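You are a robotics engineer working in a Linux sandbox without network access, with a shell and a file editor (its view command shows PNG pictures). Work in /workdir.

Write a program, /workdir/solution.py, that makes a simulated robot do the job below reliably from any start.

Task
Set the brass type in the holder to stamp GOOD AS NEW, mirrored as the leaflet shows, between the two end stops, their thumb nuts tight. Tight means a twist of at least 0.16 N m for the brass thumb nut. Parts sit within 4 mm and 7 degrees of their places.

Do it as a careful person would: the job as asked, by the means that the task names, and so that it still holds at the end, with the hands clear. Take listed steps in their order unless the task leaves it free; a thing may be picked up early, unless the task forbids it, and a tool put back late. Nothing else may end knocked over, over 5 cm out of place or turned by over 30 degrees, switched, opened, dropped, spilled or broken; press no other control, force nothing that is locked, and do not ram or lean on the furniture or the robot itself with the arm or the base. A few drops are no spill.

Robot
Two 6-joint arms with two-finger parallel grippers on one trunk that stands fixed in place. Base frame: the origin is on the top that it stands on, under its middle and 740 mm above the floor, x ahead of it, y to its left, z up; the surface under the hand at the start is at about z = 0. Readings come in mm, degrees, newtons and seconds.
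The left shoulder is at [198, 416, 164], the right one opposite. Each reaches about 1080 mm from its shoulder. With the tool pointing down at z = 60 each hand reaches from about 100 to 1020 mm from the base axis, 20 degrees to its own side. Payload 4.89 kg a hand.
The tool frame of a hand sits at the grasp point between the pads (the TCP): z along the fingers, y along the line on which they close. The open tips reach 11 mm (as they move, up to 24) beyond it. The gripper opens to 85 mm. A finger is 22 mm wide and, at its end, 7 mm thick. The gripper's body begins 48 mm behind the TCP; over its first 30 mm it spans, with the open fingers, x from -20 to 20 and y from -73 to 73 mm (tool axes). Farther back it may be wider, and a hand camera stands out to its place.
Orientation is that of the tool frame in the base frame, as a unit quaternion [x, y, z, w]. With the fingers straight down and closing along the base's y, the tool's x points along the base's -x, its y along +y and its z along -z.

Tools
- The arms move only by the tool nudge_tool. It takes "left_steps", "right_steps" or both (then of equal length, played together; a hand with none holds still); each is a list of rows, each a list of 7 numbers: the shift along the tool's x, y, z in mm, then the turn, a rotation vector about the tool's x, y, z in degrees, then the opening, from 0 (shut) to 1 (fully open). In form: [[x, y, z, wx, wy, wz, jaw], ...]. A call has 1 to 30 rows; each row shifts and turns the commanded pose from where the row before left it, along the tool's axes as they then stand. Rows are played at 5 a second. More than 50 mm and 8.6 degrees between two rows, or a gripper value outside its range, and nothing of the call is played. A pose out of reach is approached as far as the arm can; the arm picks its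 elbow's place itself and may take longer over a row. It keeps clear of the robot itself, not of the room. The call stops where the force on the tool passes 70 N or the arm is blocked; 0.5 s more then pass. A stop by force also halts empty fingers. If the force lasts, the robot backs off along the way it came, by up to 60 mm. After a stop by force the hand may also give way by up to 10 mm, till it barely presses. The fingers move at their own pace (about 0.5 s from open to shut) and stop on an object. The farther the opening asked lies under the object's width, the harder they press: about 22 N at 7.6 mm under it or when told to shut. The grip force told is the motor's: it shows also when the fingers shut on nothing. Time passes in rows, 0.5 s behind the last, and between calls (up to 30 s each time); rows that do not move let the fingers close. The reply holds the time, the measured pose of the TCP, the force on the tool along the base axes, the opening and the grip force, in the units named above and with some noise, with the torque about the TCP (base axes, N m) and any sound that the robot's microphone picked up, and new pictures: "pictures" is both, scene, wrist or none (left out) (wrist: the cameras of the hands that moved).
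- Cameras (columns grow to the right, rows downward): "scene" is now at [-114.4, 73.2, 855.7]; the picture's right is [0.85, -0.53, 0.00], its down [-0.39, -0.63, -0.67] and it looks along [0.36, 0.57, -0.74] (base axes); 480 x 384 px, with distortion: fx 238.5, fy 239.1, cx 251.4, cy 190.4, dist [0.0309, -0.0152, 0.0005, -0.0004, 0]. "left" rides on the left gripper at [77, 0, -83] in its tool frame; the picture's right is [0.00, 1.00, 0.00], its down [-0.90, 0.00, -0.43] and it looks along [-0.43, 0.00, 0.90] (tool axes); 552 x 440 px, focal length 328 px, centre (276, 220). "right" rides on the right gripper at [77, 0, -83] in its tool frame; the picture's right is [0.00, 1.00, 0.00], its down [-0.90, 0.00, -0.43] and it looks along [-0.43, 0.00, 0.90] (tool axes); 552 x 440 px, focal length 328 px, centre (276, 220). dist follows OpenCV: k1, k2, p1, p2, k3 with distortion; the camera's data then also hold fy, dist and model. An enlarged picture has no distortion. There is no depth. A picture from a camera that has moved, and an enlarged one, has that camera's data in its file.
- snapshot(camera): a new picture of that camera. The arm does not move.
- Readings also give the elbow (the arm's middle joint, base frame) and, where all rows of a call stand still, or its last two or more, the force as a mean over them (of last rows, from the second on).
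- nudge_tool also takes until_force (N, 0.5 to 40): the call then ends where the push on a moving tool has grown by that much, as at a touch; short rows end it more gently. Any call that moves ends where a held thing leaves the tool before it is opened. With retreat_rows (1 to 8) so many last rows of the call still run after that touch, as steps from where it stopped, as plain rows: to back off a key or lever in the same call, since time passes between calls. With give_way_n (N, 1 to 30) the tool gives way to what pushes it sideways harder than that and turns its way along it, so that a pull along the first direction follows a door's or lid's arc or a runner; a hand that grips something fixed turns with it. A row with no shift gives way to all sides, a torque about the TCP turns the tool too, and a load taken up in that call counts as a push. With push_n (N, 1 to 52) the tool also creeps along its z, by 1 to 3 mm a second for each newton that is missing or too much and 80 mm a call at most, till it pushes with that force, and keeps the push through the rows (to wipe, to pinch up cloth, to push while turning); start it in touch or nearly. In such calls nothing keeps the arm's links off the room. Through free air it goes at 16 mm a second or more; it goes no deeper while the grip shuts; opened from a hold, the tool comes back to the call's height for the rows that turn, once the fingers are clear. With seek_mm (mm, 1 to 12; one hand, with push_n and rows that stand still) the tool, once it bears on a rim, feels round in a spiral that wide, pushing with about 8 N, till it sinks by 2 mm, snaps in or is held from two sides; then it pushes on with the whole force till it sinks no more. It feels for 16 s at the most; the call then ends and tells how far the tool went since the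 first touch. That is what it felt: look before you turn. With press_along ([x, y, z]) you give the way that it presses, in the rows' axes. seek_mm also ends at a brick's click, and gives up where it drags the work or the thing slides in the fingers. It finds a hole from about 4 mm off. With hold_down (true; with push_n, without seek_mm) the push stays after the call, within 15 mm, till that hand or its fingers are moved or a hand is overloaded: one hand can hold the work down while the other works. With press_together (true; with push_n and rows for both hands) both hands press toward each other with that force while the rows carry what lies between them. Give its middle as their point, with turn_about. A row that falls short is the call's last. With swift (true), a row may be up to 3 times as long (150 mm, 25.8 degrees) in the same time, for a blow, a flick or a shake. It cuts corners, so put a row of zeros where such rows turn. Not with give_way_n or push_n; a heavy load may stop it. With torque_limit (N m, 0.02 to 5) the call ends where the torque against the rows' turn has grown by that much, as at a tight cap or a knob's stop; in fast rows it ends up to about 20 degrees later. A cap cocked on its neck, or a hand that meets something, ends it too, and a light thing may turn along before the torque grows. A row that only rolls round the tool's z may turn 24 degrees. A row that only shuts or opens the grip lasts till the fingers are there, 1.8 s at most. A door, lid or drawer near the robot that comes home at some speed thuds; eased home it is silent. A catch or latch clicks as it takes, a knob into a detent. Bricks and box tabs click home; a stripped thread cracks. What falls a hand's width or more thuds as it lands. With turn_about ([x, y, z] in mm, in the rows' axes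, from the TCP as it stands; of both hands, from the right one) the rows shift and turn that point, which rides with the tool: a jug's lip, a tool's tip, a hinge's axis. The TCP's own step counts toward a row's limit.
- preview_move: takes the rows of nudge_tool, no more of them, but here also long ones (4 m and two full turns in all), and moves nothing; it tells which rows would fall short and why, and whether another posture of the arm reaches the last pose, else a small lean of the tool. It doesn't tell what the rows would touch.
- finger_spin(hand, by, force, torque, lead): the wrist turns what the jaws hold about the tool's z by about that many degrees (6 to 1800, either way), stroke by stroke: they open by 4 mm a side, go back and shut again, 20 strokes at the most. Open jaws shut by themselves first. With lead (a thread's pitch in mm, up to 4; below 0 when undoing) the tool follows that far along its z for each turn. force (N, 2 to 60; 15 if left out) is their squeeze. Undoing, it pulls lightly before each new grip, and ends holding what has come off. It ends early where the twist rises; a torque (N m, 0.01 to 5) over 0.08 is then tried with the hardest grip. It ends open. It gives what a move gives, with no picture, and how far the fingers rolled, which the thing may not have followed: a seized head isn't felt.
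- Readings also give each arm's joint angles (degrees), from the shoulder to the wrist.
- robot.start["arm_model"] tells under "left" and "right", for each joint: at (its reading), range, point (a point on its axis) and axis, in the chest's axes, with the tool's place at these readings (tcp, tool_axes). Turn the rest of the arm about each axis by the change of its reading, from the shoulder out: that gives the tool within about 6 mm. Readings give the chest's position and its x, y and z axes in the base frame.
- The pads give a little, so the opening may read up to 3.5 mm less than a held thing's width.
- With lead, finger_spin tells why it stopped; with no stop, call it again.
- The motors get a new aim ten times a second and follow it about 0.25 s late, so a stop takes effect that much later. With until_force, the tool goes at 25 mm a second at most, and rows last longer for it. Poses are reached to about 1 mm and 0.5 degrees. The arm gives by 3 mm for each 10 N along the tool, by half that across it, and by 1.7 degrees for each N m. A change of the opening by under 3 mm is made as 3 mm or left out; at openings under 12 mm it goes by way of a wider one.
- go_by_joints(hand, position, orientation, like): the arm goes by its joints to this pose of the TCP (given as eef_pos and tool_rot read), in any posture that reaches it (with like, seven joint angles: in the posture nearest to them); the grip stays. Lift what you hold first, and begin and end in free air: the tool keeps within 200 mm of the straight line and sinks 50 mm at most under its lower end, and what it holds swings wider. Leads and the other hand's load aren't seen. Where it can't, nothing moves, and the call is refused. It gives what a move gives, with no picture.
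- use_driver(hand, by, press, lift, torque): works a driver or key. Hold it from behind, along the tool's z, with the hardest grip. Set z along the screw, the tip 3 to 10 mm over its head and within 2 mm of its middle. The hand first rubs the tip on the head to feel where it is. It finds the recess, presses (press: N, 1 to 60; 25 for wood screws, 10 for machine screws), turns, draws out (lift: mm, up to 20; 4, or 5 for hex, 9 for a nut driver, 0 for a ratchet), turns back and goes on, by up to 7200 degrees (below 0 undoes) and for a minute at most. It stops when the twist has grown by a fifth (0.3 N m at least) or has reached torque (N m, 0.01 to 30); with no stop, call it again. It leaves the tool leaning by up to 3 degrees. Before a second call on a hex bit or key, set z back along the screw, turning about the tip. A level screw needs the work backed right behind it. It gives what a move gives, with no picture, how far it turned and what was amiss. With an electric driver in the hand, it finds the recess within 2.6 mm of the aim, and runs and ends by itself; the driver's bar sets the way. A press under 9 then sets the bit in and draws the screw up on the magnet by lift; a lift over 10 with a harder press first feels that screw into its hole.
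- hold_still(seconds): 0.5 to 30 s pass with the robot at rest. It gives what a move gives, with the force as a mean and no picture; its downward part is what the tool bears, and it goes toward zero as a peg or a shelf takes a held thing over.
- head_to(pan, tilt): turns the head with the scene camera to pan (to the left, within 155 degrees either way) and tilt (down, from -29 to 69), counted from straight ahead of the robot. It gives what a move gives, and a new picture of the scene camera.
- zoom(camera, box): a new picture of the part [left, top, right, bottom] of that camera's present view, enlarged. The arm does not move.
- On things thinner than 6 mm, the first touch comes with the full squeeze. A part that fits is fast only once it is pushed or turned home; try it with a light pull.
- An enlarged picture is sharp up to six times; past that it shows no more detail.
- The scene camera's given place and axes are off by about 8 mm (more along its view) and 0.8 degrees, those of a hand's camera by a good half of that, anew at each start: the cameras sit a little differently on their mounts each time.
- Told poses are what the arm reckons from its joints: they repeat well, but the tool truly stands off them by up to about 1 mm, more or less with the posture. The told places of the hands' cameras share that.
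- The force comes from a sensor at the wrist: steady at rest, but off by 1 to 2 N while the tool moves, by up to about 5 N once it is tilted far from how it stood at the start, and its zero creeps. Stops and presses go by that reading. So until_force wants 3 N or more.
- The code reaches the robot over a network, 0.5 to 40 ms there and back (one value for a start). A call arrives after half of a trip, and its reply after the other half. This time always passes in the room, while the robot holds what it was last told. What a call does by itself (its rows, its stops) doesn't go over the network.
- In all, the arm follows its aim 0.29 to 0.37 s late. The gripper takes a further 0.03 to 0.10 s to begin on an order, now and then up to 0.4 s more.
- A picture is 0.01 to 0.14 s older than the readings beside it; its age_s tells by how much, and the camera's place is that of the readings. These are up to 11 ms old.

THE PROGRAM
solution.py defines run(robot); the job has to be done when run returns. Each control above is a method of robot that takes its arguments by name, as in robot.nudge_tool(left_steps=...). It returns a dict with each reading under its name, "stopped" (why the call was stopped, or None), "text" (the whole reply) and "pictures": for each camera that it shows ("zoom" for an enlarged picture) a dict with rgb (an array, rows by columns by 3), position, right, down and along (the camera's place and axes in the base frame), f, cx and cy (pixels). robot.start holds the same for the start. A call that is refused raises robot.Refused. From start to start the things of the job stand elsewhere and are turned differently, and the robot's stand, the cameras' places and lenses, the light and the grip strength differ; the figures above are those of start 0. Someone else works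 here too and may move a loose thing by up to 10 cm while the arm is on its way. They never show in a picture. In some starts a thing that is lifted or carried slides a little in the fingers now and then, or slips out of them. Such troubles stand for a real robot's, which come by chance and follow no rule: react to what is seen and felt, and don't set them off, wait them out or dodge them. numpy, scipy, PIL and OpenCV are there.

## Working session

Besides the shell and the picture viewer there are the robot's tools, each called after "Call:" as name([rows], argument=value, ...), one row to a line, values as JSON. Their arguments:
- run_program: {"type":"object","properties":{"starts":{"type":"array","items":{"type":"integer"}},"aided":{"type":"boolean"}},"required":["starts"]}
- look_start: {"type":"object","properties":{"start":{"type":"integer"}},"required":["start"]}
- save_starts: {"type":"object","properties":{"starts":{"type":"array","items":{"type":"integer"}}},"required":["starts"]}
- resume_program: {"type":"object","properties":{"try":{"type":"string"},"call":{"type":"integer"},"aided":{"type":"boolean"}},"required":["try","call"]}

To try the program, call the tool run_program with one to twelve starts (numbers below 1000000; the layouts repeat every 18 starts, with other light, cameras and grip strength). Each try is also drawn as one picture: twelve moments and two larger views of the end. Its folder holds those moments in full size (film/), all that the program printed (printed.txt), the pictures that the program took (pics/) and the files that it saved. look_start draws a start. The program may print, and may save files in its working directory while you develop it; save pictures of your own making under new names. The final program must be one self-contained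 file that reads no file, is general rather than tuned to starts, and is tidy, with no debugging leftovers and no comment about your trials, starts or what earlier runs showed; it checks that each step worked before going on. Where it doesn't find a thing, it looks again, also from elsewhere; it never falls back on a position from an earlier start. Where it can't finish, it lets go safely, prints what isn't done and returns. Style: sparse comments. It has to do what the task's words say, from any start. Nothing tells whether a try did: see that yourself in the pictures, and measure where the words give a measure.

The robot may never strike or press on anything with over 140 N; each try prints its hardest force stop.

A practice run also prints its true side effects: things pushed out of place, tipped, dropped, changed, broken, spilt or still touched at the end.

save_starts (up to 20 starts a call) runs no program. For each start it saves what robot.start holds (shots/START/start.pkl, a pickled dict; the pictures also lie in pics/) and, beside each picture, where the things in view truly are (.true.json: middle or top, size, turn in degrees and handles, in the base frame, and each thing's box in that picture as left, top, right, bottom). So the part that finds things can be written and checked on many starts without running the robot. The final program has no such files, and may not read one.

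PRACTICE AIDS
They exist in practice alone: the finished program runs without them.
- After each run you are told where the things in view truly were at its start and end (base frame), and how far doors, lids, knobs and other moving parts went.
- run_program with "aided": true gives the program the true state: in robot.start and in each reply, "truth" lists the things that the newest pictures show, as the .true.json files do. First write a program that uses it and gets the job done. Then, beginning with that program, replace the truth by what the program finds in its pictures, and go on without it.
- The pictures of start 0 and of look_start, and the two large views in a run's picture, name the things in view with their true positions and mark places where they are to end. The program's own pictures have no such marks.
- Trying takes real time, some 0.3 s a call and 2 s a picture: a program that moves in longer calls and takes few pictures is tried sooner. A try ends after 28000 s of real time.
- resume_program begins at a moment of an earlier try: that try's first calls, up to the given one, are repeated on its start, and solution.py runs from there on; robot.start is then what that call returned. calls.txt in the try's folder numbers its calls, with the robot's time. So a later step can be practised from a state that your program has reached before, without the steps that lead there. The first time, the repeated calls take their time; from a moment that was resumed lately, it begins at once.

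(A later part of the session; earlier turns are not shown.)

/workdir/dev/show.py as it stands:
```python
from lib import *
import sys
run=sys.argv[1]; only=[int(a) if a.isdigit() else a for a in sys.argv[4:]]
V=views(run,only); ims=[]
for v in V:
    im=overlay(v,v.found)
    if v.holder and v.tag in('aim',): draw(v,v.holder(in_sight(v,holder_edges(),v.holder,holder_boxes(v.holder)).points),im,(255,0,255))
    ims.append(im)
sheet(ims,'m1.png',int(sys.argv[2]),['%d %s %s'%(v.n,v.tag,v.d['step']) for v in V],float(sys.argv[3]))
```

```bash
cd /workdir/dev; cat src/i_job.py
```

```text
# ---------------------------------------------------------------- the job

NUT_PITCH, NUT_TORQUES = 1.0, [0.25] * 7 + [0.22, 0.2, 0.18, 0.18]
STEP_SECONDS = 1500


class Job:
    def __init__(self, robot):
        self.robot = robot
        self.bench = Bench(robot)
        self.planner = Planner(self.bench)
        self.steps = leaflet_steps()
        self.holders = {}
        self.held, self.grip_width = None, 0.0
        self.lost, self.doubted = [], None
        self.visits = 0

    @property
    def arm(self):
        return self.bench.arm

    @property
    def holder(self):
        """The holder as the present arm and posture last saw it."""
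        return self.holders.get((self.arm.side, self.arm.flipped), self.bench.holder)

    @property
    def to_do(self):
        return [place for place in self.steps if place not in self.bench.placed]

    def missing(self):
        """The kinds of which fewer parts are known than are still needed."""
        needed = [place.kind for place in self.to_do]
        known = [p.kind for p in self.bench.parts if p.sure] + ([self.held.kind] if self.held else [])
        return sorted({kind for kind in needed if known.count(kind) < needed.count(kind)})

    def find_lost(self):
        """One part of a pair can be taken for the other, so the count is checked."""
        while self.lost:
            kind, near = self.lost.pop()
            if self.bench.search(kind, near) and kind in self.missing():
                self.bench.search(kind, near)

    def in_the_way(self, place):
        """The place of a part of another kind that has fallen into the channel, or None."""
        kinds = {p.kind for p in self.bench.parts if p.fallen and self.bench.on_holder(p.pose.p, -14)} - {place.kind}
        return next((other for other in self.to_do if other.kind in kinds), None)

    def choose(self, kind):
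        """The parts of that kind that are surest."""
        bench = self.bench
        if not bench.candidates(kind):
            bench.survey([kind], STATIONS + FAR_STATIONS)
        if not bench.candidates(kind) and not bench.search(kind, bench.holder.p):
            raise Failed(f"no {kind} was found")
        first, *rest = bench.candidates(kind)
        return [first] + [p for p in rest[:1] if p.sure and not first.fallen]

    def hiding(self, part):
        near = [p for p in self.bench.set_parts() if apart(p, part) < 80]
        return holder_boxes(self.holder) + [Box(p.pose, p.size - 0.5) for p in near]

    def glance(self, part):
        """The part as it is seen now from above it, or None."""
        bench = self.bench
        if part.fallen:
            view, boxes = self.arm.zoom_on(part.pose.p, 80), self.hiding(part)
            fits = (p.fitted(view, (3, 3, 0.5, 0, 0, 5), boxes=boxes) for p in [part] + part.rivals)
            return next((bench.add(seen) for seen in fits if seen.score > 0.3), None)
        for span in (105, 330):
            found = bench.notice(self.arm.zoom_on(part.pose.p, span), [part])
            found = [p for p in found if p.kind == part.kind and p.clear]
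            if found:
                seen = min(found, key=lambda p: apart(p, part))
                seen.eyes = seen.eyes + part.eyes
                return seen
        return None

    def look_at(self, part):
        """The part as it lies now, or None. Where there is doubt, it is looked at from all sides."""
        bench = self.bench
        bench.parts.remove(part)
        seen = self.glance(part)
        if seen:
            near = apart(seen, part) < (8 if self.arm.flipped else 4)
            agrees = seen.face_up or (near and (part.fallen or abs(seen.height - part.height) < 1))
            doubt = part is self.doubted or not agrees
        else:
            doubt = part.sure
        point = (seen or part).pose.p
        located = doubt and bench.identify(bench.look_round(point), part.kind, point)
        if located:
            other_way_up = part.kind == "nut" and located.pose.R[:, 2] @ part.pose.R[:, 2] < -0.5
            return bench.add(located.reversed() if other_way_up else located)
        if not seen:
            bench.rejected.append(part)
            self.lost = [(part.kind, part.pose.p)] if part.sure else []
        return seen

    def plan(self, parts, place):
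        try:
            return self.planner.plan(parts, place)
        except Failed:
            self.planner.barred.clear()
            if parts[0].fallen:
                self.bench.parts.remove(parts[0])
                self.lost = [(place.kind, parts[0].pose.p)]
            else:
                for station in STATIONS:
                    self.bench.look_over(station)
            raise

    def way_to(self, plan):
        """The path to above the part, if the robot allows the whole plan."""
        arm, pick = self.arm, plan.grip.pick
        if abs(arm.width - plan.grip.opening) > 4:
            arm.set_opening(plan.grip.opening)
        path = arm.find_path(above(pick), then=[pick])
        onward = path and arm.path(plan.drop, start=above(pick))
        if onward and arm.allows(path + onward):
            return path
        self.planner.bar(arm, plan.drop if path else pick)
        return None

    def approach(self, place):
        """Brings a hand above a part for the place. Returns the plan and the part, or None to plan anew.
        A grip that is come to again and again without being taken is given up for another."""
        plan, part = self.plan(self.choose(place.kind), place)
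        self.bench.use(plan.arm, plan.flipped)
        arm, path = self.arm, self.way_to(plan)
        if not path:
            return None
        self.visits += 1
        if self.visits % 5 == 0 or not arm.arrives(path):
            self.planner.bar(arm, plan.grip.pick)
            return None
        part = self.look_at(part)
        if part is None:
            return None
        plan, part = self.plan([part], place)
        there = arm.pose.inv() * above(plan.grip.pick)
        if (plan.arm, plan.flipped) != (arm, arm.flipped) or norm(there.p) > 20 or np.trace(there.R) < 2.6:
            return None
        return (plan, part) if self.way_to(plan) else None

    def take(self, grip):
        arm, part, pick = self.arm, grip.part, grip.pick
        arm.jaw = grip.opening / 85
        arm.move(pick.shifted(UP * (part.height + 6)))
        seen = part.fitted(arm.zoom_on(part.pose.p, 60), (2, 2, 0.6, 0, 0, 3), boxes=self.hiding(part))
        if seen.score < 0.25:
            raise Failed(f"the {part.kind} has been moved")
        shift = (seen.pose.p - part.pose.p) * [1, 1, 0]
        pick = pick.shifted(shift)
        if norm(shift) > 1:
            arm.move(pick.shifted(UP * (part.height + 3)), settle=1)
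        touched = arm.move(pick, step=5, until_force=6)
        if not touched and norm(arm.pose.p - pick.p) > 1.3:
            touched = arm.move(pick, until_force=6)
        short = arm.pose.p - pick.p
        if norm(short[:2]) > 1.8 or abs(short[2]) > (3 if touched else 1.8):
            self.planner.bar(arm, pick)
            raise Failed(f"the fingers do not get round the {part.kind}")
        if touched:
            arm.move(arm.pose.shifted(UP * 0.8))
        arm.set_opening(0)
        if not grip.width - 4 < arm.width < grip.width + (1.5 if part.upright else 3):
            arm.set_opening(max(grip.opening, arm.width + 6))
            self.planner.bar(arm, pick)
            raise Failed(f"the grip on the {part.kind} is wrong")
        self.held = part.moved(Pose(arm.pose.inv()(part.pose.p + shift) * [1, 0, 1], grip.held.pose.R))
        self.grip_width = arm.width

    def carry(self, motion, *args, **options):
        """Makes a motion and checks that the part is still in the fingers."""
        try:
            return motion(*args, **options)
        finally:
            if self.held and self.arm.width < self.grip_width - 3:
                part, self.held = self.held, None
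                self.lost.append((part.kind, self.arm.pose(part.pose.p)))
                raise Failed(f"the {part.kind} slipped out of the fingers")

    def carry_to(self, goal):
        self.carry(self.arm.travel, goal, via=self.bench.lane(self.arm.pose.p, goal.p))

    def release(self):
        self.held = None
        self.arm.set_opening(self.grip_width + 9)

    def put_down(self, drop=None, place=None):
        """Stands the held part on the bench, once a new picture shows the spot free."""
        arm, held, planner = self.arm, self.held, self.planner
        hand = arm, arm.flipped
        for _ in range(6):
            drop = drop or (place and planner.useful_drop(hand, held, place)) or planner.plain_drop(hand, held)
            if drop is None:
                break
            spot = drop(held.pose.p) * [1, 1, 0]
            lookout = looking_down_on(spot, yaw_tilt(drop.R)[0])
            if arm.find_path(lookout, then=[above(drop), drop]):
                self.carry_to(lookout)
                view = arm.snap()
                view.held = [held.box]
                self.bench.notice(view)
                if self.bench.bare(spot):
                    self.carry(arm.travel, drop.shifted(UP * 12))
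                    self.carry(arm.move, drop.shifted(-UP * 5), step=1.2, until_force=4)
                    part = self.bench.add(held.moved(arm.pose * held.pose).settled())
                    self.doubted = None if part.upright else part
                    self.release()
                    arm.move(above(arm.pose))
                    return
            planner.bar(arm, drop)
            drop = None
        raise Failed(f"there is no free spot for the {held.kind}")

    def refit_holder(self, view, hiding):
        holder = self.holder
        boxes = holder_boxes(holder) + hiding + [Box(holder * p.pose, p.size) for p in self.bench.placed]
        edges = in_sight(view, holder_edges(), holder, boxes)
        off_stud = abs(edges.points[:, 0]) > 5
        end_in_sight = (off_stud & (abs(edges.tangents[:, 0]) > 0.7)).sum() >= 12
        sight = (view, edges.where(off_stud | end_in_sight), lambda x: (adjusted(holder, x), None))
        x, share = None, 0.0
        for most, better_by in ((2.5, 0.0), (7, 0.15)):
            span = np.arange(-most, most + 0.1, 0.5)
            shifts = grid(span, span if end_in_sight else [0], [0])
            score = edge_score(view, edges.where(off_stud), holder, shifts @ holder.R.T, 0.5)
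            first = np.r_[shifts[(score - 0.01 * abs(shifts[:, 1])).argmax()], 0]
            fit = fit_edges([sight], first, [2, 1.5 if end_in_sight else 0.01, 0.7, 0.4], (1.5, 1.2, 0.8, 0.6))
            if fit[1] > share + better_by:
                x, share = fit
        if share < 0.35:
            raise Failed("the holder is not clearly seen")
        if share > 0.7:
            self.holders[self.arm.side, self.arm.flipped] = adjusted(holder, x).at_height(0)

    def refit_held(self, view):
        """Allows for the part having slid in the fingers."""
        part = self.held.moved(view.tool * self.held.pose)
        seen = part.fitted(view, (2.5, 0.3, 1.5, 0.3, 5, 0.5), frame=view.tool.R)
        if seen.score < 0.45:
            starts = [part.moved(part.pose.shifted(view.tool.R @ s)) for s in grid([0, 3], [0], [-3, 0, 3, 6, 9])]
            fits = [p.fitted(view, (2.5, 0.3, 1.5, 0.3, 8, 0.5), frame=view.tool.R) for p in starts]
            seen = max(fits + [seen], key=lambda p: p.score - 0.06 * apart(p, part))
        if seen.score < 0.25:
            raise Failed(f"the {part.kind} is not clearly seen in the fingers")
        self.held = seen.moved(view.tool.inv() * seen.pose)
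        if part.kind == "stop" and seen.reversed().fitted(view, frame=view.tool.R).score > seen.score + 0.1:
            self.held = self.held.reversed()
            raise Failed("the stop has its hole at the other end")
        return seen

    def aim(self, place, drop):
        """Looks at the held part and the holder together. Returns the tool's pose that sets it, and where it looked."""
        arm = self.arm
        inward = drop.R[:, 0] @ (self.holder([0, np.sign(place.pose.p[1]) * STUD_Y, 0]) - drop.p)
        lookout = drop.shifted(UP * 34 - drop.R[:, 0] * (0 if place.kind in LINE else 28 - inward))
        if not arm.find_path(lookout):
            lookout = drop.shifted(UP * 34)
        if norm(arm.pose.p[:2] - lookout.p[:2]) > 50:
            self.carry_to(lookout)
        else:
            self.carry(arm.travel, lookout)
        view = arm.zoom_on(arm.pose([12, 0, 35]), 95)
        seen = self.refit_held(view)
        self.refit_holder(view, [seen.box])
        goal = self.holder * place.pose
        goal = goal * Pose(R=rz(90 * round(wrap(seen.pose.yaw - goal.yaw) / 90)))
        return goal * self.held.pose.inv(), lookout

    def lower(self, tool, rise):
        """Brings the part from that far above the pose down until it bears. Returns how much too high it stands."""
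        arm, held = self.arm, self.held
        if room(tool, self.grip_width - 3, self.bench.obstacles(held.moved(tool * held.pose))) < -0.5:
            raise Failed(f"the {held.kind} sits askew in the fingers")
        self.carry(arm.move, tool.shifted(UP * (rise + 8)), settle=1)
        self.carry(arm.move, tool.shifted(UP * (rise + 2)))
        if norm((arm.pose.p - tool.p)[:2]) > 2:
            self.planner.bar(arm, tool)
            raise Failed(f"the {arm.side} arm does not reach the place of the {held.kind}")
        if rise < 10 or not self.carry(arm.move, tool.shifted(UP * 2.5), step=2, settle=1, until_force=11):
            self.carry(arm.move, tool.shifted(-UP * 4), step=0.8, until_force=4)
        return arm.pose.p[2] - tool.p[2]

    def seek(self):
        self.carry(self.arm.play, [self.arm.pose], push_n=9, seek_mm=3)

    def caught(self):
        """Whether the held part resists a light pull."""
        self.arm.rest()
        return bool(self.carry(self.arm.move, self.arm.pose.shifted(UP * 10), step=1.5, until_force=12))

    def set_block(self, place, drop):
        arm = self.arm
        for attempt in range(3):
            tool, lookout = self.aim(place, drop)
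            along = self.holder.R[:, 1]
            gap = 2.5 + attempt if place.kind in LINE else 0.3 * np.sign(place.pose.p[1])
            if self.lower(tool.shifted(along * gap), 23) > 2.5 and place.kind == "stop":
                self.seek()
            if arm.pose.p[2] < tool.p[2] + 2.5:
                break
        else:
            self.lost = [(kind, self.holder(place.pose.p)) for kind in self.missing()]
            raise Failed(f"the {place.kind} does not go down into its place")
        if place.kind in LINE:
            home = tool.shifted(-along * (0.7 if place.kind == LINE[-1] else 0.0))
            self.carry(arm.move, home.at_height(arm.pose.p[2] + 0.5), step=1, until_force=4)
        self.release()
        arm.move(arm.pose.shifted(UP * 25), settle=0)
        self.check(place, lookout)

    def set_nut(self, place, drop):
        for _ in range(3):
            tool, lookout = self.aim(place, drop)
            on_thread = tool.shifted(UP * 6)
            if self.lower(on_thread, 6) > 2.2:
                self.seek()
            high = self.arm.pose.p[2] - on_thread.p[2]
            if high < -2.5 and not self.caught():
                self.held = self.held.reversed()
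                raise Failed("the nut does not take the thread this way up")
            if high < 3:
                return self.tighten(place, lookout)
        raise Failed("the nut does not go on its stud")

    def tighten(self, place, lookout, regripped=False):
        """Spins the nut down, with the fingertips just above the end stop for a deep grip.
        Pads that slip at the first torque have done what they can, so the last rounds ask for less."""
        arm, self.held = self.arm, None
        height = self.holder(place.pose.p)[2] + tip_reach(place.size[0]) - 1.6
        for n, torque in enumerate(NUT_TORQUES):
            if n or regripped:
                arm.set_opening(35)
                arm.move(arm.pose.at_height(height))
            reply = self.robot.finger_spin(hand=arm.side, by=450, force=20, torque=torque, lead=NUT_PITCH)
            stopped = arm.read(reply)["stopped"] or ""
            if stopped:
                break
        arm.set_opening(33)
        arm.move(arm.pose.shifted(UP * 25), settle=0)
        self.check(place, lookout)
        if "rose to the torque" not in stopped:
            nut = place.moved(self.holder * place.pose)
            off_thread = regripped and (not stopped or "shut on nothing" in stopped)
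            self.bench.add(nut.reversed() if off_thread else nut)
            raise Failed("the nut does not get tight")

    def seated(self, place, view):
        part = place.moved(self.holder * place.pose)
        boxes = [Box(self.holder * p.pose, p.size - 0.5) for p in self.bench.placed if p is not place]
        boxes += holder_boxes(self.holder)
        seen = part.fitted(view, (1, 3, 1, 0, 0, 3), frame=self.holder.R, boxes=boxes)
        return seen.score > 0.35 and self.in_place(seen, place)

    def in_place(self, part, place):
        offs = [(self.holder * place.pose).inv() * pose for pose in part.twins()]
        most = 20 if place.kind == "nut" else 5
        return any(norm(off.p) < 3.0 and off.R[2, 2] > LEVEL and abs(off.yaw) < most for off in offs)

    def check(self, place, lookout):
        arm, point = self.arm, self.holder(place.pose.p)
        arm.jaw = 33 / 85
        arm.travel(lookout)
        if self.seated(place, arm.zoom_on(point, 80)):
            return
        views = self.bench.look_round(point)
        if 2 * sum(self.seated(place, view) for view in views) > len(views):
            return
        found = self.bench.identify(views, place.kind, point)
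        if found is None:
            self.lost = [(place.kind, point)]
        elif self.in_place(found, place):
            return
        else:
            self.bench.add(found)
        raise Failed(f"the {place.kind} is not in its place")

    def attempt(self, place):
        """One go at the step, or at what is in its way. Says whether the step is then done."""
        self.find_lost()
        other = self.in_the_way(place)
        plan, part = self.approach(other or place) or (None, None)
        if plan is None:
            return False
        self.doubted, self.visits = part, 0
        self.take(plan.grip)
        self.bench.parts.remove(part)
        final = plan.final and not other
        if final and place.kind == "nut" and norm((self.holder(place.pose.p) - part.pose.p)[:2]) < 7:
            self.tighten(place, above(self.arm.pose), regripped=True)
            return True
        self.carry(self.arm.rise, above(self.arm.pose).p[2])
        if final:
            (self.set_nut if place.kind == "nut" else self.set_block)(place, plan.drop)
        else:
            self.put_down(None if plan.final else plan.drop, other or place)
        return final

    def free_hand(self):
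        """Lifts the hand clear, and stands what it holds on the bench."""
        self.carry(self.arm.rise, CARRY_Z)
        if self.held:
            self.put_down()

    def do_step(self, place):
        troubles, deadline = 0, self.arm.time + STEP_SECONDS
        for _ in range(120):
            try:
                self.free_hand()
                if self.attempt(place):
                    return
            except (Failed, self.robot.Refused) as trouble:
                print(trouble)
                troubles += 1
                if troubles % 10 == 0:
                    self.planner.barred.clear()
                if troubles > 20 or self.arm.time > deadline:
                    break
        raise Failed(f"the {place.kind} could not be set")

    def inspect(self):
        """Looks along the finished line. Returns the letters and nuts that are not seen in their places."""
        unseen = [p for p in self.steps if p.kind in LETTERS or p.kind == "nut"]
        for y, x in itertools.product((70, -70), (0, 30)):
            lookout = overhead(*self.holder([x, y, 0])[:2], 260)
            if any(p.pose.p[1] * y >= 0 for p in unseen) and self.bench.look_from(lookout):
                for view in (self.arm.zoom_on(self.holder([0, y + s, 40]), 90) for s in (-40, 40)):
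                    self.refit_holder(view, [])
                    unseen = [p for p in unseen if not self.seated(p, view)]
        return unseen

    def work(self):
        bench = self.bench
        for arm in bench.arms:
            arm.rise(HIGH_Z)
        bench.find_holder()
        bench.survey([p.kind for p in self.steps], STATIONS)
        for place in self.steps:
            self.do_step(place)
            bench.placed.append(place)
            self.planner.barred.clear()
        for place in self.inspect():
            print(f"the last look does not show the {place.kind} in its place")

    def give_up(self, trouble):
        print(f"{trouble}; not set:", ", ".join(place.kind for place in self.to_do) or "nothing")
        for _ in range(3):
            try:
                self.free_hand()
                break
            except (Failed, self.robot.Refused) as more:
                print(more)
        if self.held:
            self.arm.move(self.arm.pose.at_height(15), step=3, until_force=5)
            self.release()
        self.arm.rise(CARRY_Z + 50)


def run(robot):
    job = Job(robot)
    try:
        job.work()
    except (Failed, robot.Refused) as trouble:
        job.give_up(trouble)
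```

```bash
cd /workdir/dev; cat src/g_plan.py src/a_base.py
```

```text
# ---------------------------------------------------------------- planning

LINE = ["G", "O", "O", "D", "space", "A", "S", "space", "N", "E", "W"]
TIP_HEIGHTS = {"stop": 5.8, "nut": 2.6}
RIM_Z, MOST_TILT = 12.0, 55.0
LEAFLET_X, LEAFLET_LEAN = 165, 0.7


def leaflet_steps():
    """Each part with its place in the holder, in the leaflet's order."""
    def end(s):
        return [Part("stop", Pose([0, s * (STUD_Y + HOLE_Y), FLOOR_Z + 5.5], rz(90 + 90 * s))),
                Part("nut", Pose([0, s * STUD_Y, FLOOR_Z + 16.5]))]

    line, y = [], 0.4 - LINE_END
    for kind in LINE:
        _, width, height = SIZES[kind]
        line.append(Part(kind, Pose([0, y + width / 2, FLOOR_Z + height / 2])))
        y += width + 0.15
    return end(-1) + line + end(1)


def tool_at(tips, R, width):
    return Pose(tips - R[:, 2] * tip_reach(width), R)


def room(tool, opening, points):
    """The least distance between the gripper and the points."""
    points = tool.inv()(points)
    points = points[np.linalg.norm(points + [0, 0, 80], axis=1) < 150]
    return min(float(box.distance(points).min(initial=50)) for box in gripper_boxes(opening))


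def lowest(tool, opening):
    return min(tool(box.corners())[:, 2].min() for box in finger_boxes(opening))


def clears_leaflet(holder, tool, width):
    """The leaflet leans back from a line behind the holder."""
    inverse = holder.inv()
    corners = inverse(tool(np.vstack([box.corners() for box in gripper_boxes(width + 10)])))
    return (corners @ [1, 0, -LEAFLET_LEAN]).max() < max(LEAFLET_X, inverse(tool([0, 0, 24]))[0] + 24)


def above(pose):
    return pose.at_height(max(pose.p[2] + 20, CARRY_Z))


class Grip:
    """One way to take a part: the tool's pose, the part's width between the pads, and the opening to come with."""

    def __init__(self, part, pick, width, opening):
        self.part, self.pick, self.width, self.opening = part, pick, width, opening

    @property
    def held(self):
        return self.part.moved(self.pick.inv() * self.part.pose)


class Plan:
    """A grip, the hand for it, and where it puts the part: in its place (final) or on the bench."""

    def __init__(self, hand, grip, drop, final):
        (self.arm, self.flipped), self.grip, self.drop, self.final = hand, grip, drop, final


def standing_tilts(held):
    """Tilts of the tool from which the held part settles on a face, each after the quarter turns it then lacks."""
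    options = []
    for up in np.vstack([held.pose.R.T, -held.pose.R.T]):
        tilt = float(np.degrees(np.arctan2(up[0], -up[2])))
        topples = 40 if held.kind == "nut" and abs(up @ held.pose.R[:, 2]) > 0.5 else 12
        if abs(up[1]) < 0.5 and -32 < tilt < MOST_TILT + topples:
            options.append((held.moved(Pose(R=tool_axes(0, tilt) @ held.pose.R)).turns_to_go, min(tilt, MOST_TILT)))
    return sorted(options, key=lambda option: (option[0], abs(option[1]))) or [(3, 0.0)]


def looking_down_on(spot, yaw):
    return Pose(spot * [1, 1, 0] + rz(yaw) @ [-30, 0, CARRY_Z + 5], tool_axes(yaw))


class Planner:
    def __init__(self, bench):
        self.bench = bench
        self.barred = []

    def hands(self):
        """The arms and postures, the present one first."""
        right, left = self.bench.arms
        hands = [(right, False), (left, False), (left, True)]
        return sorted(hands, key=lambda hand: hand != (self.bench.arm, self.bench.arm.flipped))

    def bar(self, arm, pose):
        self.barred.append(((arm, arm.flipped), pose))

    def reaches(self, hand, pose):
        if any(h == hand and norm(p.p - pose.p) < 12 and np.trace(p.R.T @ pose.R) > 2.95 for h, p in self.barred):
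            return False
        arm, flipped = hand
        nearest = 190 if flipped else np.interp(pose.p[2], [25, 50, 100], [245, 221, 190])
        if not nearest < norm(pose([0, 0, -200])[:2] - arm.base) < 980:
            return False
        q = arm.joints(pose, flipped)
        if q is None or arm.joints(above(pose), flipped) is None:
            return False
        wrist = self.bench.holder.inv()([*arm.forward(q)[2][3:5], pose([0, 0, -242])])
        return wrist[:, 2].min() > 150 and (wrist @ [1, 0, -LEAFLET_LEAN]).max() < LEAFLET_X - 85

    def grip(self, part, pick, width, points):
        """The grip, if the fingers get round the part."""
        if clears_leaflet(self.bench.holder, pick, width) and room(pick, width, points) > 0.5:
            for side in (6, 4.5, 3):
                if all(room(pick.shifted(UP * z), width + 2 * side, points) > side / 2 for z in (0, 10)):
                    return Grip(part, pick, width, width + 2 * side)
        return None

    def cost(self, plan):
        pick, now = plan.grip.pick, plan.arm.pose
        yaw = yaw_tilt(pick.R)[0]
        there = norm(now.p[:2] - pick.p[:2]) < 25 and abs(wrap(yaw_tilt(now.R)[0] - yaw)) < 16
        wrist = max(abs(plan.arm.joints(p, plan.flipped)[5]) for p in (pick, plan.drop))
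        return -200 * there - 15 * (plan.grip.opening - plan.grip.width) + wrist / 2 + abs(wrap(yaw - 180)) / 3

    def direct(self, part, place, hand):
        """Plans that take the part straight to its place."""
        width, points = part.size[0], self.bench.obstacles(part)
        tips = vec(0, 0, TIP_HEIGHTS.get(part.kind, RIM_Z) - part.size[2] / 2)
        if part.kind in LINE:
            tips[1] = 12.5 - part.size[1] / 2
        plans = []
        for pose, yaw in itertools.product(part.twins(), (270,) if part.kind == "nut" else (270, 90)):
            if pose.R[2, 2] < LEVEL:
                continue
            pose = Pose([*pose.p[:2], part.ground + part.size[2] / 2], rz(pose.yaw))
            tool = tool_at(tips, tool_axes(yaw), width)
            grip = self.reaches(hand, pose * tool) and self.grip(part.moved(pose), pose * tool, width, points)
            goals = [self.bench.holder * place.pose * Pose(R=rz(a)) * tool
                     for a in ((0, 180, -90, 90) if part.kind == "nut" else (0,))]
            drop = grip and next((goal for goal in goals if self.reaches(hand, goal)), None)
            if drop:
                plans.append(Plan(hand, grip, drop, True))
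        return sorted(plans, key=self.cost)

    def ways_to_grip(self, part):
        """Tool axes and widths for any attitude of the part, those that bring it nearest to upright first."""
        ways = []
        for pose in part.twins()[:6] if part.kind == "nut" else [part.pose]:
            for across, s, tilt in itertools.product(range(3), (1, -1), (0, -25, 20, 35)):
                closing = s * pose.R[:, across]
                if abs(closing[2]) < 0.62:
                    lean = -np.degrees(np.arcsin(closing[2]))
                    R = tool_axes(heading(closing) + 90) @ turn([lean, 0, 0]) @ turn([0, tilt, 0])
                    turns, end_tilt = standing_tilts(part.moved(Pose(R=R.T @ pose.R)))[0]
                    rank = 100 * turns + abs(tilt) + 60 * abs(closing[2]) + 30 * (part.size[across] > 30)
                    ways.append((rank, part.moved(pose), R, part.size[across], end_tilt, turns))
        return sorted(ways, key=lambda way: way[0])

    def grip_with(self, part, R, width, end_tilt, points, areas):
        """The fullest grip with these tool axes that keeps the fingers off the ground, here and at the drop."""
        skin = part.box.skin(2)
        if part.kind == "nut":
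            skin = skin[np.linalg.norm(part.pose.inv()(skin)[:, :2], axis=1) < part.size[0] / 2 + 1.5]
        face = (skin - part.pose.p) @ R
        face = face[face[:, 1] > width / 2 - 0.6]
        cell = 200 / len(face) if part.kind == "nut" else 4
        centred = tool_at(part.pose.p, R, width)
        end = Pose(R=tool_axes(0, end_tilt) @ R.T) * Pose(-part.pose.p)
        low = lowest(centred, width + 12)
        spare = lowest(end * centred, width) - end(part.pose(part.hull()))[:, 2].min()
        floor, options = part.ground + (5 if part.ground == BOARD_Z else 1.5), []
        for x, z in grid(np.arange(-12, 12.1), np.arange(-6, 9.1)):
            shift = R @ [x, 0, z]
            area = cell * ((abs(face[:, 0] - x) < 11) & (face[:, 2] < z)).sum()
            clear = low + shift[2] > floor and spare + end.R[2] @ shift > 1.5
            if clear and areas[0] < area <= areas[1]:
                options.append((min(area, 200) + 60 * (low + shift[2] > RIM_Z + 0.5) - abs(x), centred.shifted(shift)))
        near = points[part.box.distance(points) < 25]
        options.sort(key=lambda option: -option[0])
        picks = (pick for _, pick in options if room(pick, width + 6, near) > 1.5)
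        return next(filter(None, (self.grip(part, pick, width, points) for pick in itertools.islice(picks, 12))), None)

    def grips(self, part, hand, most_turns):
        """Grips with much of the pads on the part come first."""
        points, ways = self.bench.obstacles(part), self.ways_to_grip(part)
        for turns, areas in itertools.product(range(most_turns + 1), ((90, np.inf), (55, 90))):
            for _, twin, R, width, end_tilt, _ in (way for way in ways if way[-1] == turns):
                if self.reaches(hand, tool_at(part.pose.p, R, width)):
                    grip = self.grip_with(twin, R, width, end_tilt, points, areas)
                    if grip and self.reaches(hand, grip.pick):
                        yield grip

    def detours(self, part, place, hand):
        """Plans that stand the part on a free spot of the bench, turned over if it needs that."""
        for grip in itertools.islice(self.grips(part, hand, max(part.turns_to_go - 1, 0) + part.fallen), 5):
            drop = self.useful_drop(hand, grip.held, place)
            if drop:
                yield Plan(hand, grip, drop, False)

    def drops(self, hand, held, tilt):
        """Poses of the tool that stand the held part on a free spot, each with the part as it then stands."""
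        for spot in self.bench.free_spots():
            points = self.bench.obstacles(held.moved(Pose(spot)))
            for yaw in (270, 90, 180, 225, 135, 315, 45, 0):
                tool = Pose(R=tool_axes(yaw, tilt))
                part = held.moved(tool * held.pose)
                shift = spot + UP * part.height / 2 - part.pose.p
                tool = tool.shifted(shift)
                if (self.reaches(hand, tool) and self.reaches(hand, looking_down_on(spot, yaw))
                        and clears_leaflet(self.bench.holder, tool, 25) and room(tool, 40, points) > 8):
                    yield tool, part.moved(part.pose.shifted(shift)).settled()

    def useful_drop(self, hand, held, place):
        """The first of the drops from which the part can go on towards its place, or None."""
        for tool, part in itertools.islice(self.drops(hand, held, standing_tilts(held)[0][1]), 48):
            for other in self.hands():
                if part.upright:
                    onward = self.direct(part, place, other)
                else:
                    onward = next(self.grips(part, other, part.turns_to_go - 1), None)
                if onward:
                    return tool
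        return None

    def plain_drop(self, hand, held):
        tilt = min((tilt for _, tilt in standing_tilts(held)), key=abs)
        return next((tool for tool, _ in self.drops(hand, held, tilt)), None)

    def plan(self, parts, place):
        """The best plan for one of the parts, and that part."""
        for way, hand, part in itertools.product((self.direct, self.detours), self.hands(), parts):
            for plan in way(part, place, hand):
                return plan, part
        raise Failed(f"no hand gets at the {place.kind} at {parts[0].pose.p.round()}")
"""Sets mirrored brass type in the holder, between two end stops held by thumb nuts."""
import itertools
from functools import cached_property, lru_cache

import cv2
import numpy as np
from scipy import ndimage
from scipy.spatial.transform import Rotation

UP = np.array([0.0, 0.0, 1.0])


def vec(*values):
    return np.array(values, float)


def norm(v):
    return float(np.linalg.norm(v))


def wrap(angle, period=360):
    return (angle + period / 2) % period - period / 2


def turn(rotvec):
    return cv2.Rodrigues(np.radians(np.asarray(rotvec, float)))[0]


def rz(angle):
    return turn([0, 0, angle])


def heading(v):
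    return float(np.degrees(np.arctan2(v[1], v[0])))


def angle_between(a, b):
    return float(np.degrees(np.arccos(np.clip(np.dot(a, b) / norm(a) / norm(b), -1, 1))))


class Pose:
    def __init__(self, p=(0, 0, 0), R=None):
        self.p = np.array(p, float)
        self.R = np.eye(3) if R is None else np.array(R, float)

    def __call__(self, points):
        return np.asarray(points, float) @ self.R.T + self.p

    def __mul__(self, other):
        return Pose(self(other.p), self.R @ other.R)

    def inv(self):
        return Pose(-self.R.T @ self.p, self.R.T)

    def shifted(self, by):
        return Pose(self.p + by, self.R)

    def at_height(self, z):
        return Pose([self.p[0], self.p[1], z], self.R)

    @property
    def yaw(self):
        return heading(self.R[:, 1]) - 90


def tool_axes(yaw, tilt=0.0):
    """Fingers down, camera side towards yaw; a positive tilt lifts the camera side."""
    return rz(yaw) @ np.diag([1.0, -1.0, -1.0]) @ turn([0, tilt, 0])


def yaw_tilt(R):
    yaw = heading(R[:, 1]) + 90
    level = tool_axes(yaw).T @ R
    return yaw, float(np.degrees(np.arctan2(level[0, 2], level[2, 2])))


class Failed(Exception):
    """A step did not work."""
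```

```bash
cd /workdir/dev; python3 show.py 058_start202 2 1 213 214 215 216; cat src/h_bench.py | sed -n 1,140p; cat t49.py | head -60
```

```text
# ---------------------------------------------------------------- what is known of the bench


STATIONS = [(-30, 0), (-30, -250), (110, -250), (110, 0), (110, 250), (-30, 250)]
FAR_STATIONS = [(40, 420), (40, 125), (40, -125), (40, -420), (-130, -150), (-130, 150)]
SPOTS = np.array(sorted(grid(np.r_[-130:-79:25, -60:61:30, 80:156:25], np.r_[-400:401:25], [0]),
                        key=lambda spot: norm(spot - [40, 0, 0])))
DISC = np.vstack([Edges().circle([0, 0, 0], r, r).points for r in (6, 12, 18, 24, 30)])


def overhead(x, y, z=400):
    return looking_at(vec(x, y, 0), 180, z, tilt=20, slant=20)


class Bench:
    def __init__(self, robot):
        self.arms = [Arm(robot, side) for side in ("right", "left")]
        self.holder = None
        self.parts, self.placed, self.rejected = [], [], []
        self.empty = np.zeros(len(SPOTS), bool)

    def use(self, arm, flipped=False):
        """Puts the other arm out of the way and makes this one ready."""
        for other in self.arms:
            if other is not arm and not other.parked:
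                other.park()
        self.arm = arm
        fresh = arm.parked
        arm.unpark()
        if fresh and self.holder:
            x, y, _ = self.holder.p
            arm.travel(overhead(max(x, 320), min(y, 250) if arm.side == "right" else max(y, 200)), HIGH_Z)
            if not arm.calibrated:
                calibrate(arm)
        arm.set_wrist(flipped)

    def arms_in_turn(self):
        return sorted(self.arms, key=lambda arm: arm is not self.arm)

    def look_from(self, pose, arms=None):
        """Takes whichever arm can reach the pose there. Says whether one could."""
        for arm in arms or self.arms_in_turn():
            if arm.joints(pose) is not None:
                self.use(arm)
                if arm.width < 80:
                    arm.set_opening(85)
                path = arm.find_path(pose, level=pose.p[2])
                if path and arm.arrives(path):
                    return True
        return False

    def find_holder(self):
        for x, y in itertools.product((290, 380), (150, 550, 350, -150, 800)):
            if self.look_from(overhead(x, y, 450)):
                if not self.arm.calibrated:
                    calibrate(self.arm)
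                    self.look_from(overhead(x, y, 450))
                self.holder = spot_holder(self.arm.snap())
                if self.holder and self.measure_holder():
                    return
        raise Failed("the holder was not found")

    def measure_holder(self):
        self.holder = self.holder.at_height(0)
        if not self.look_from(overhead(*self.holder([30, 0, 0])[:2], 330)):
            return False
        self.holder = spot_holder(self.arm.snap()) or self.holder
        sights = []
        for s in (-1, 1):
            view = self.arm.zoom_on(self.holder([0, s * 100, 20]), 130)
            edges = in_sight(view, holder_edges(), self.holder, holder_boxes(self.holder))
            sights.append((view, edges, lambda x: (adjusted(self.holder, x), None)))
        x, share = fit_edges(sights, np.zeros(4), [4, 4, 3, 1], (2, 1.5, 1, 0.7))
        self.holder = adjusted(self.holder, x).at_height(0)
        return share > 0.45

    def set_parts(self):
        return [place.moved(self.holder * place.pose) for place in self.placed]

    def on_holder(self, point, margin=0):
        x, y, _ = self.holder.inv()(point)
        return bool(abs(x) < 36 + margin and abs(y) < HOLDER_END + margin)

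    def notice(self, view, expected=()):
        """Takes the loose parts in the picture into the list, and strikes those that have gone."""
        self.chart(view)
        settled = self.set_parts() + [p for p in self.parts if p.fallen]
        expected = [*expected, *(p for p in self.parts if not p.fallen and p.clear)]
        found = [p for p in find_parts(view, self.holder, expected) if abs(self.holder.inv()(p.pose.p)[0]) < 320
                 and view.inside(p.pose.p, margin=12) and all(apart(p, q) > 11 for q in settled)]
        eye = view.camera().p
        for old in [p for p in self.parts if not p.fallen]:
            new = min(found, key=lambda p: apart(p, old), default=None)
            if new and apart(new, old) < 12:
                same = new.kind == old.kind and apart(new, old) < 5
                if same:
                    new.eyes = old.eyes
                if new.score < old.score - 0.15:
                    found.remove(new)
                    if same:
                        old.seen_from(eye)
                else:
                    self.parts.remove(old)
            elif view.shows(old.box.corners(6)).all():
                old.score -= 0.35
                if old.score < 0.3:
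                    self.parts.remove(old)
        for new in found:
            new.seen_from(eye)
        self.parts += found
        return found

    def add(self, part):
        """Takes in a part of which there is no doubt."""
        part.eyes, part.score = [UP, -UP], 1.0
        part.fallen = not part.upright or part.ground > 0
        self.parts = [p for p in self.parts if apart(p, part) > 12] + [part]
        return part

    def candidates(self, kind):
        """The parts of that kind, the likeliest first."""
        sure = [p for p in self.parts if p.kind == kind and (p.fallen or self.plausible(p))]
        return sorted(sure, key=lambda p: -min(p.score, 0.75) - 0.3 * min(len(p.eyes), 2) - p.fallen)

    def plausible(self, part):
        """The leaflet, the holder and other work on the bench have shapes that can pass for parts in one view."""
        x, y, z = self.holder.inv()(part.pose.p)
        if part.score < 0.7 and any(p.kind == part.kind and apart(p, part) < 15 for p in self.rejected):
            return False
        if self.on_holder(part.pose.p):
            return part.sure and part.kind != "stop" and abs(x) > 22 and z < FLOOR_Z
        return part.sure or (x < 150 and abs(y) < 400)

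    def look_over(self, station):
        views = []
        if self.look_from(overhead(*self.holder([*station, 0])[:2])):
            views = [self.arm.zoom(uv, 1.75) for uv in itertools.product((158, 394), (126, 270))]
from lib import *
import sys,types
n=0
for run in sorted(glob.glob('/workdir/runs/02[467]_start*')+glob.glob('/workdir/runs/03[47]_start*')):
    name=run.split('/')[-1]
    try: V=views(name+'/../'+name,['aim'])
    except Exception as e: continue
    for v in V:
        if v.holder is None: continue
        j=types.SimpleNamespace(holder=v.holder,bench=types.SimpleNamespace(placed=leaflet_steps()[:int(''.join(c for c in v.d['step'] if c.isdigit()))]),holders={},arm=types.SimpleNamespace(side='l',flipped=0))
        try: Job.refit_holder(j,v,[p.box for p in v.found])
        except Failed as e: print(name,v.n,e); continue
        n+=1
        h=j.holders.get(('l',0))
        if h is None or norm(h.p-v.holder.p)>0.8: print(name,v.n,v.d['step'],h and (h.p-v.holder.p).round(1))
print(n)
```

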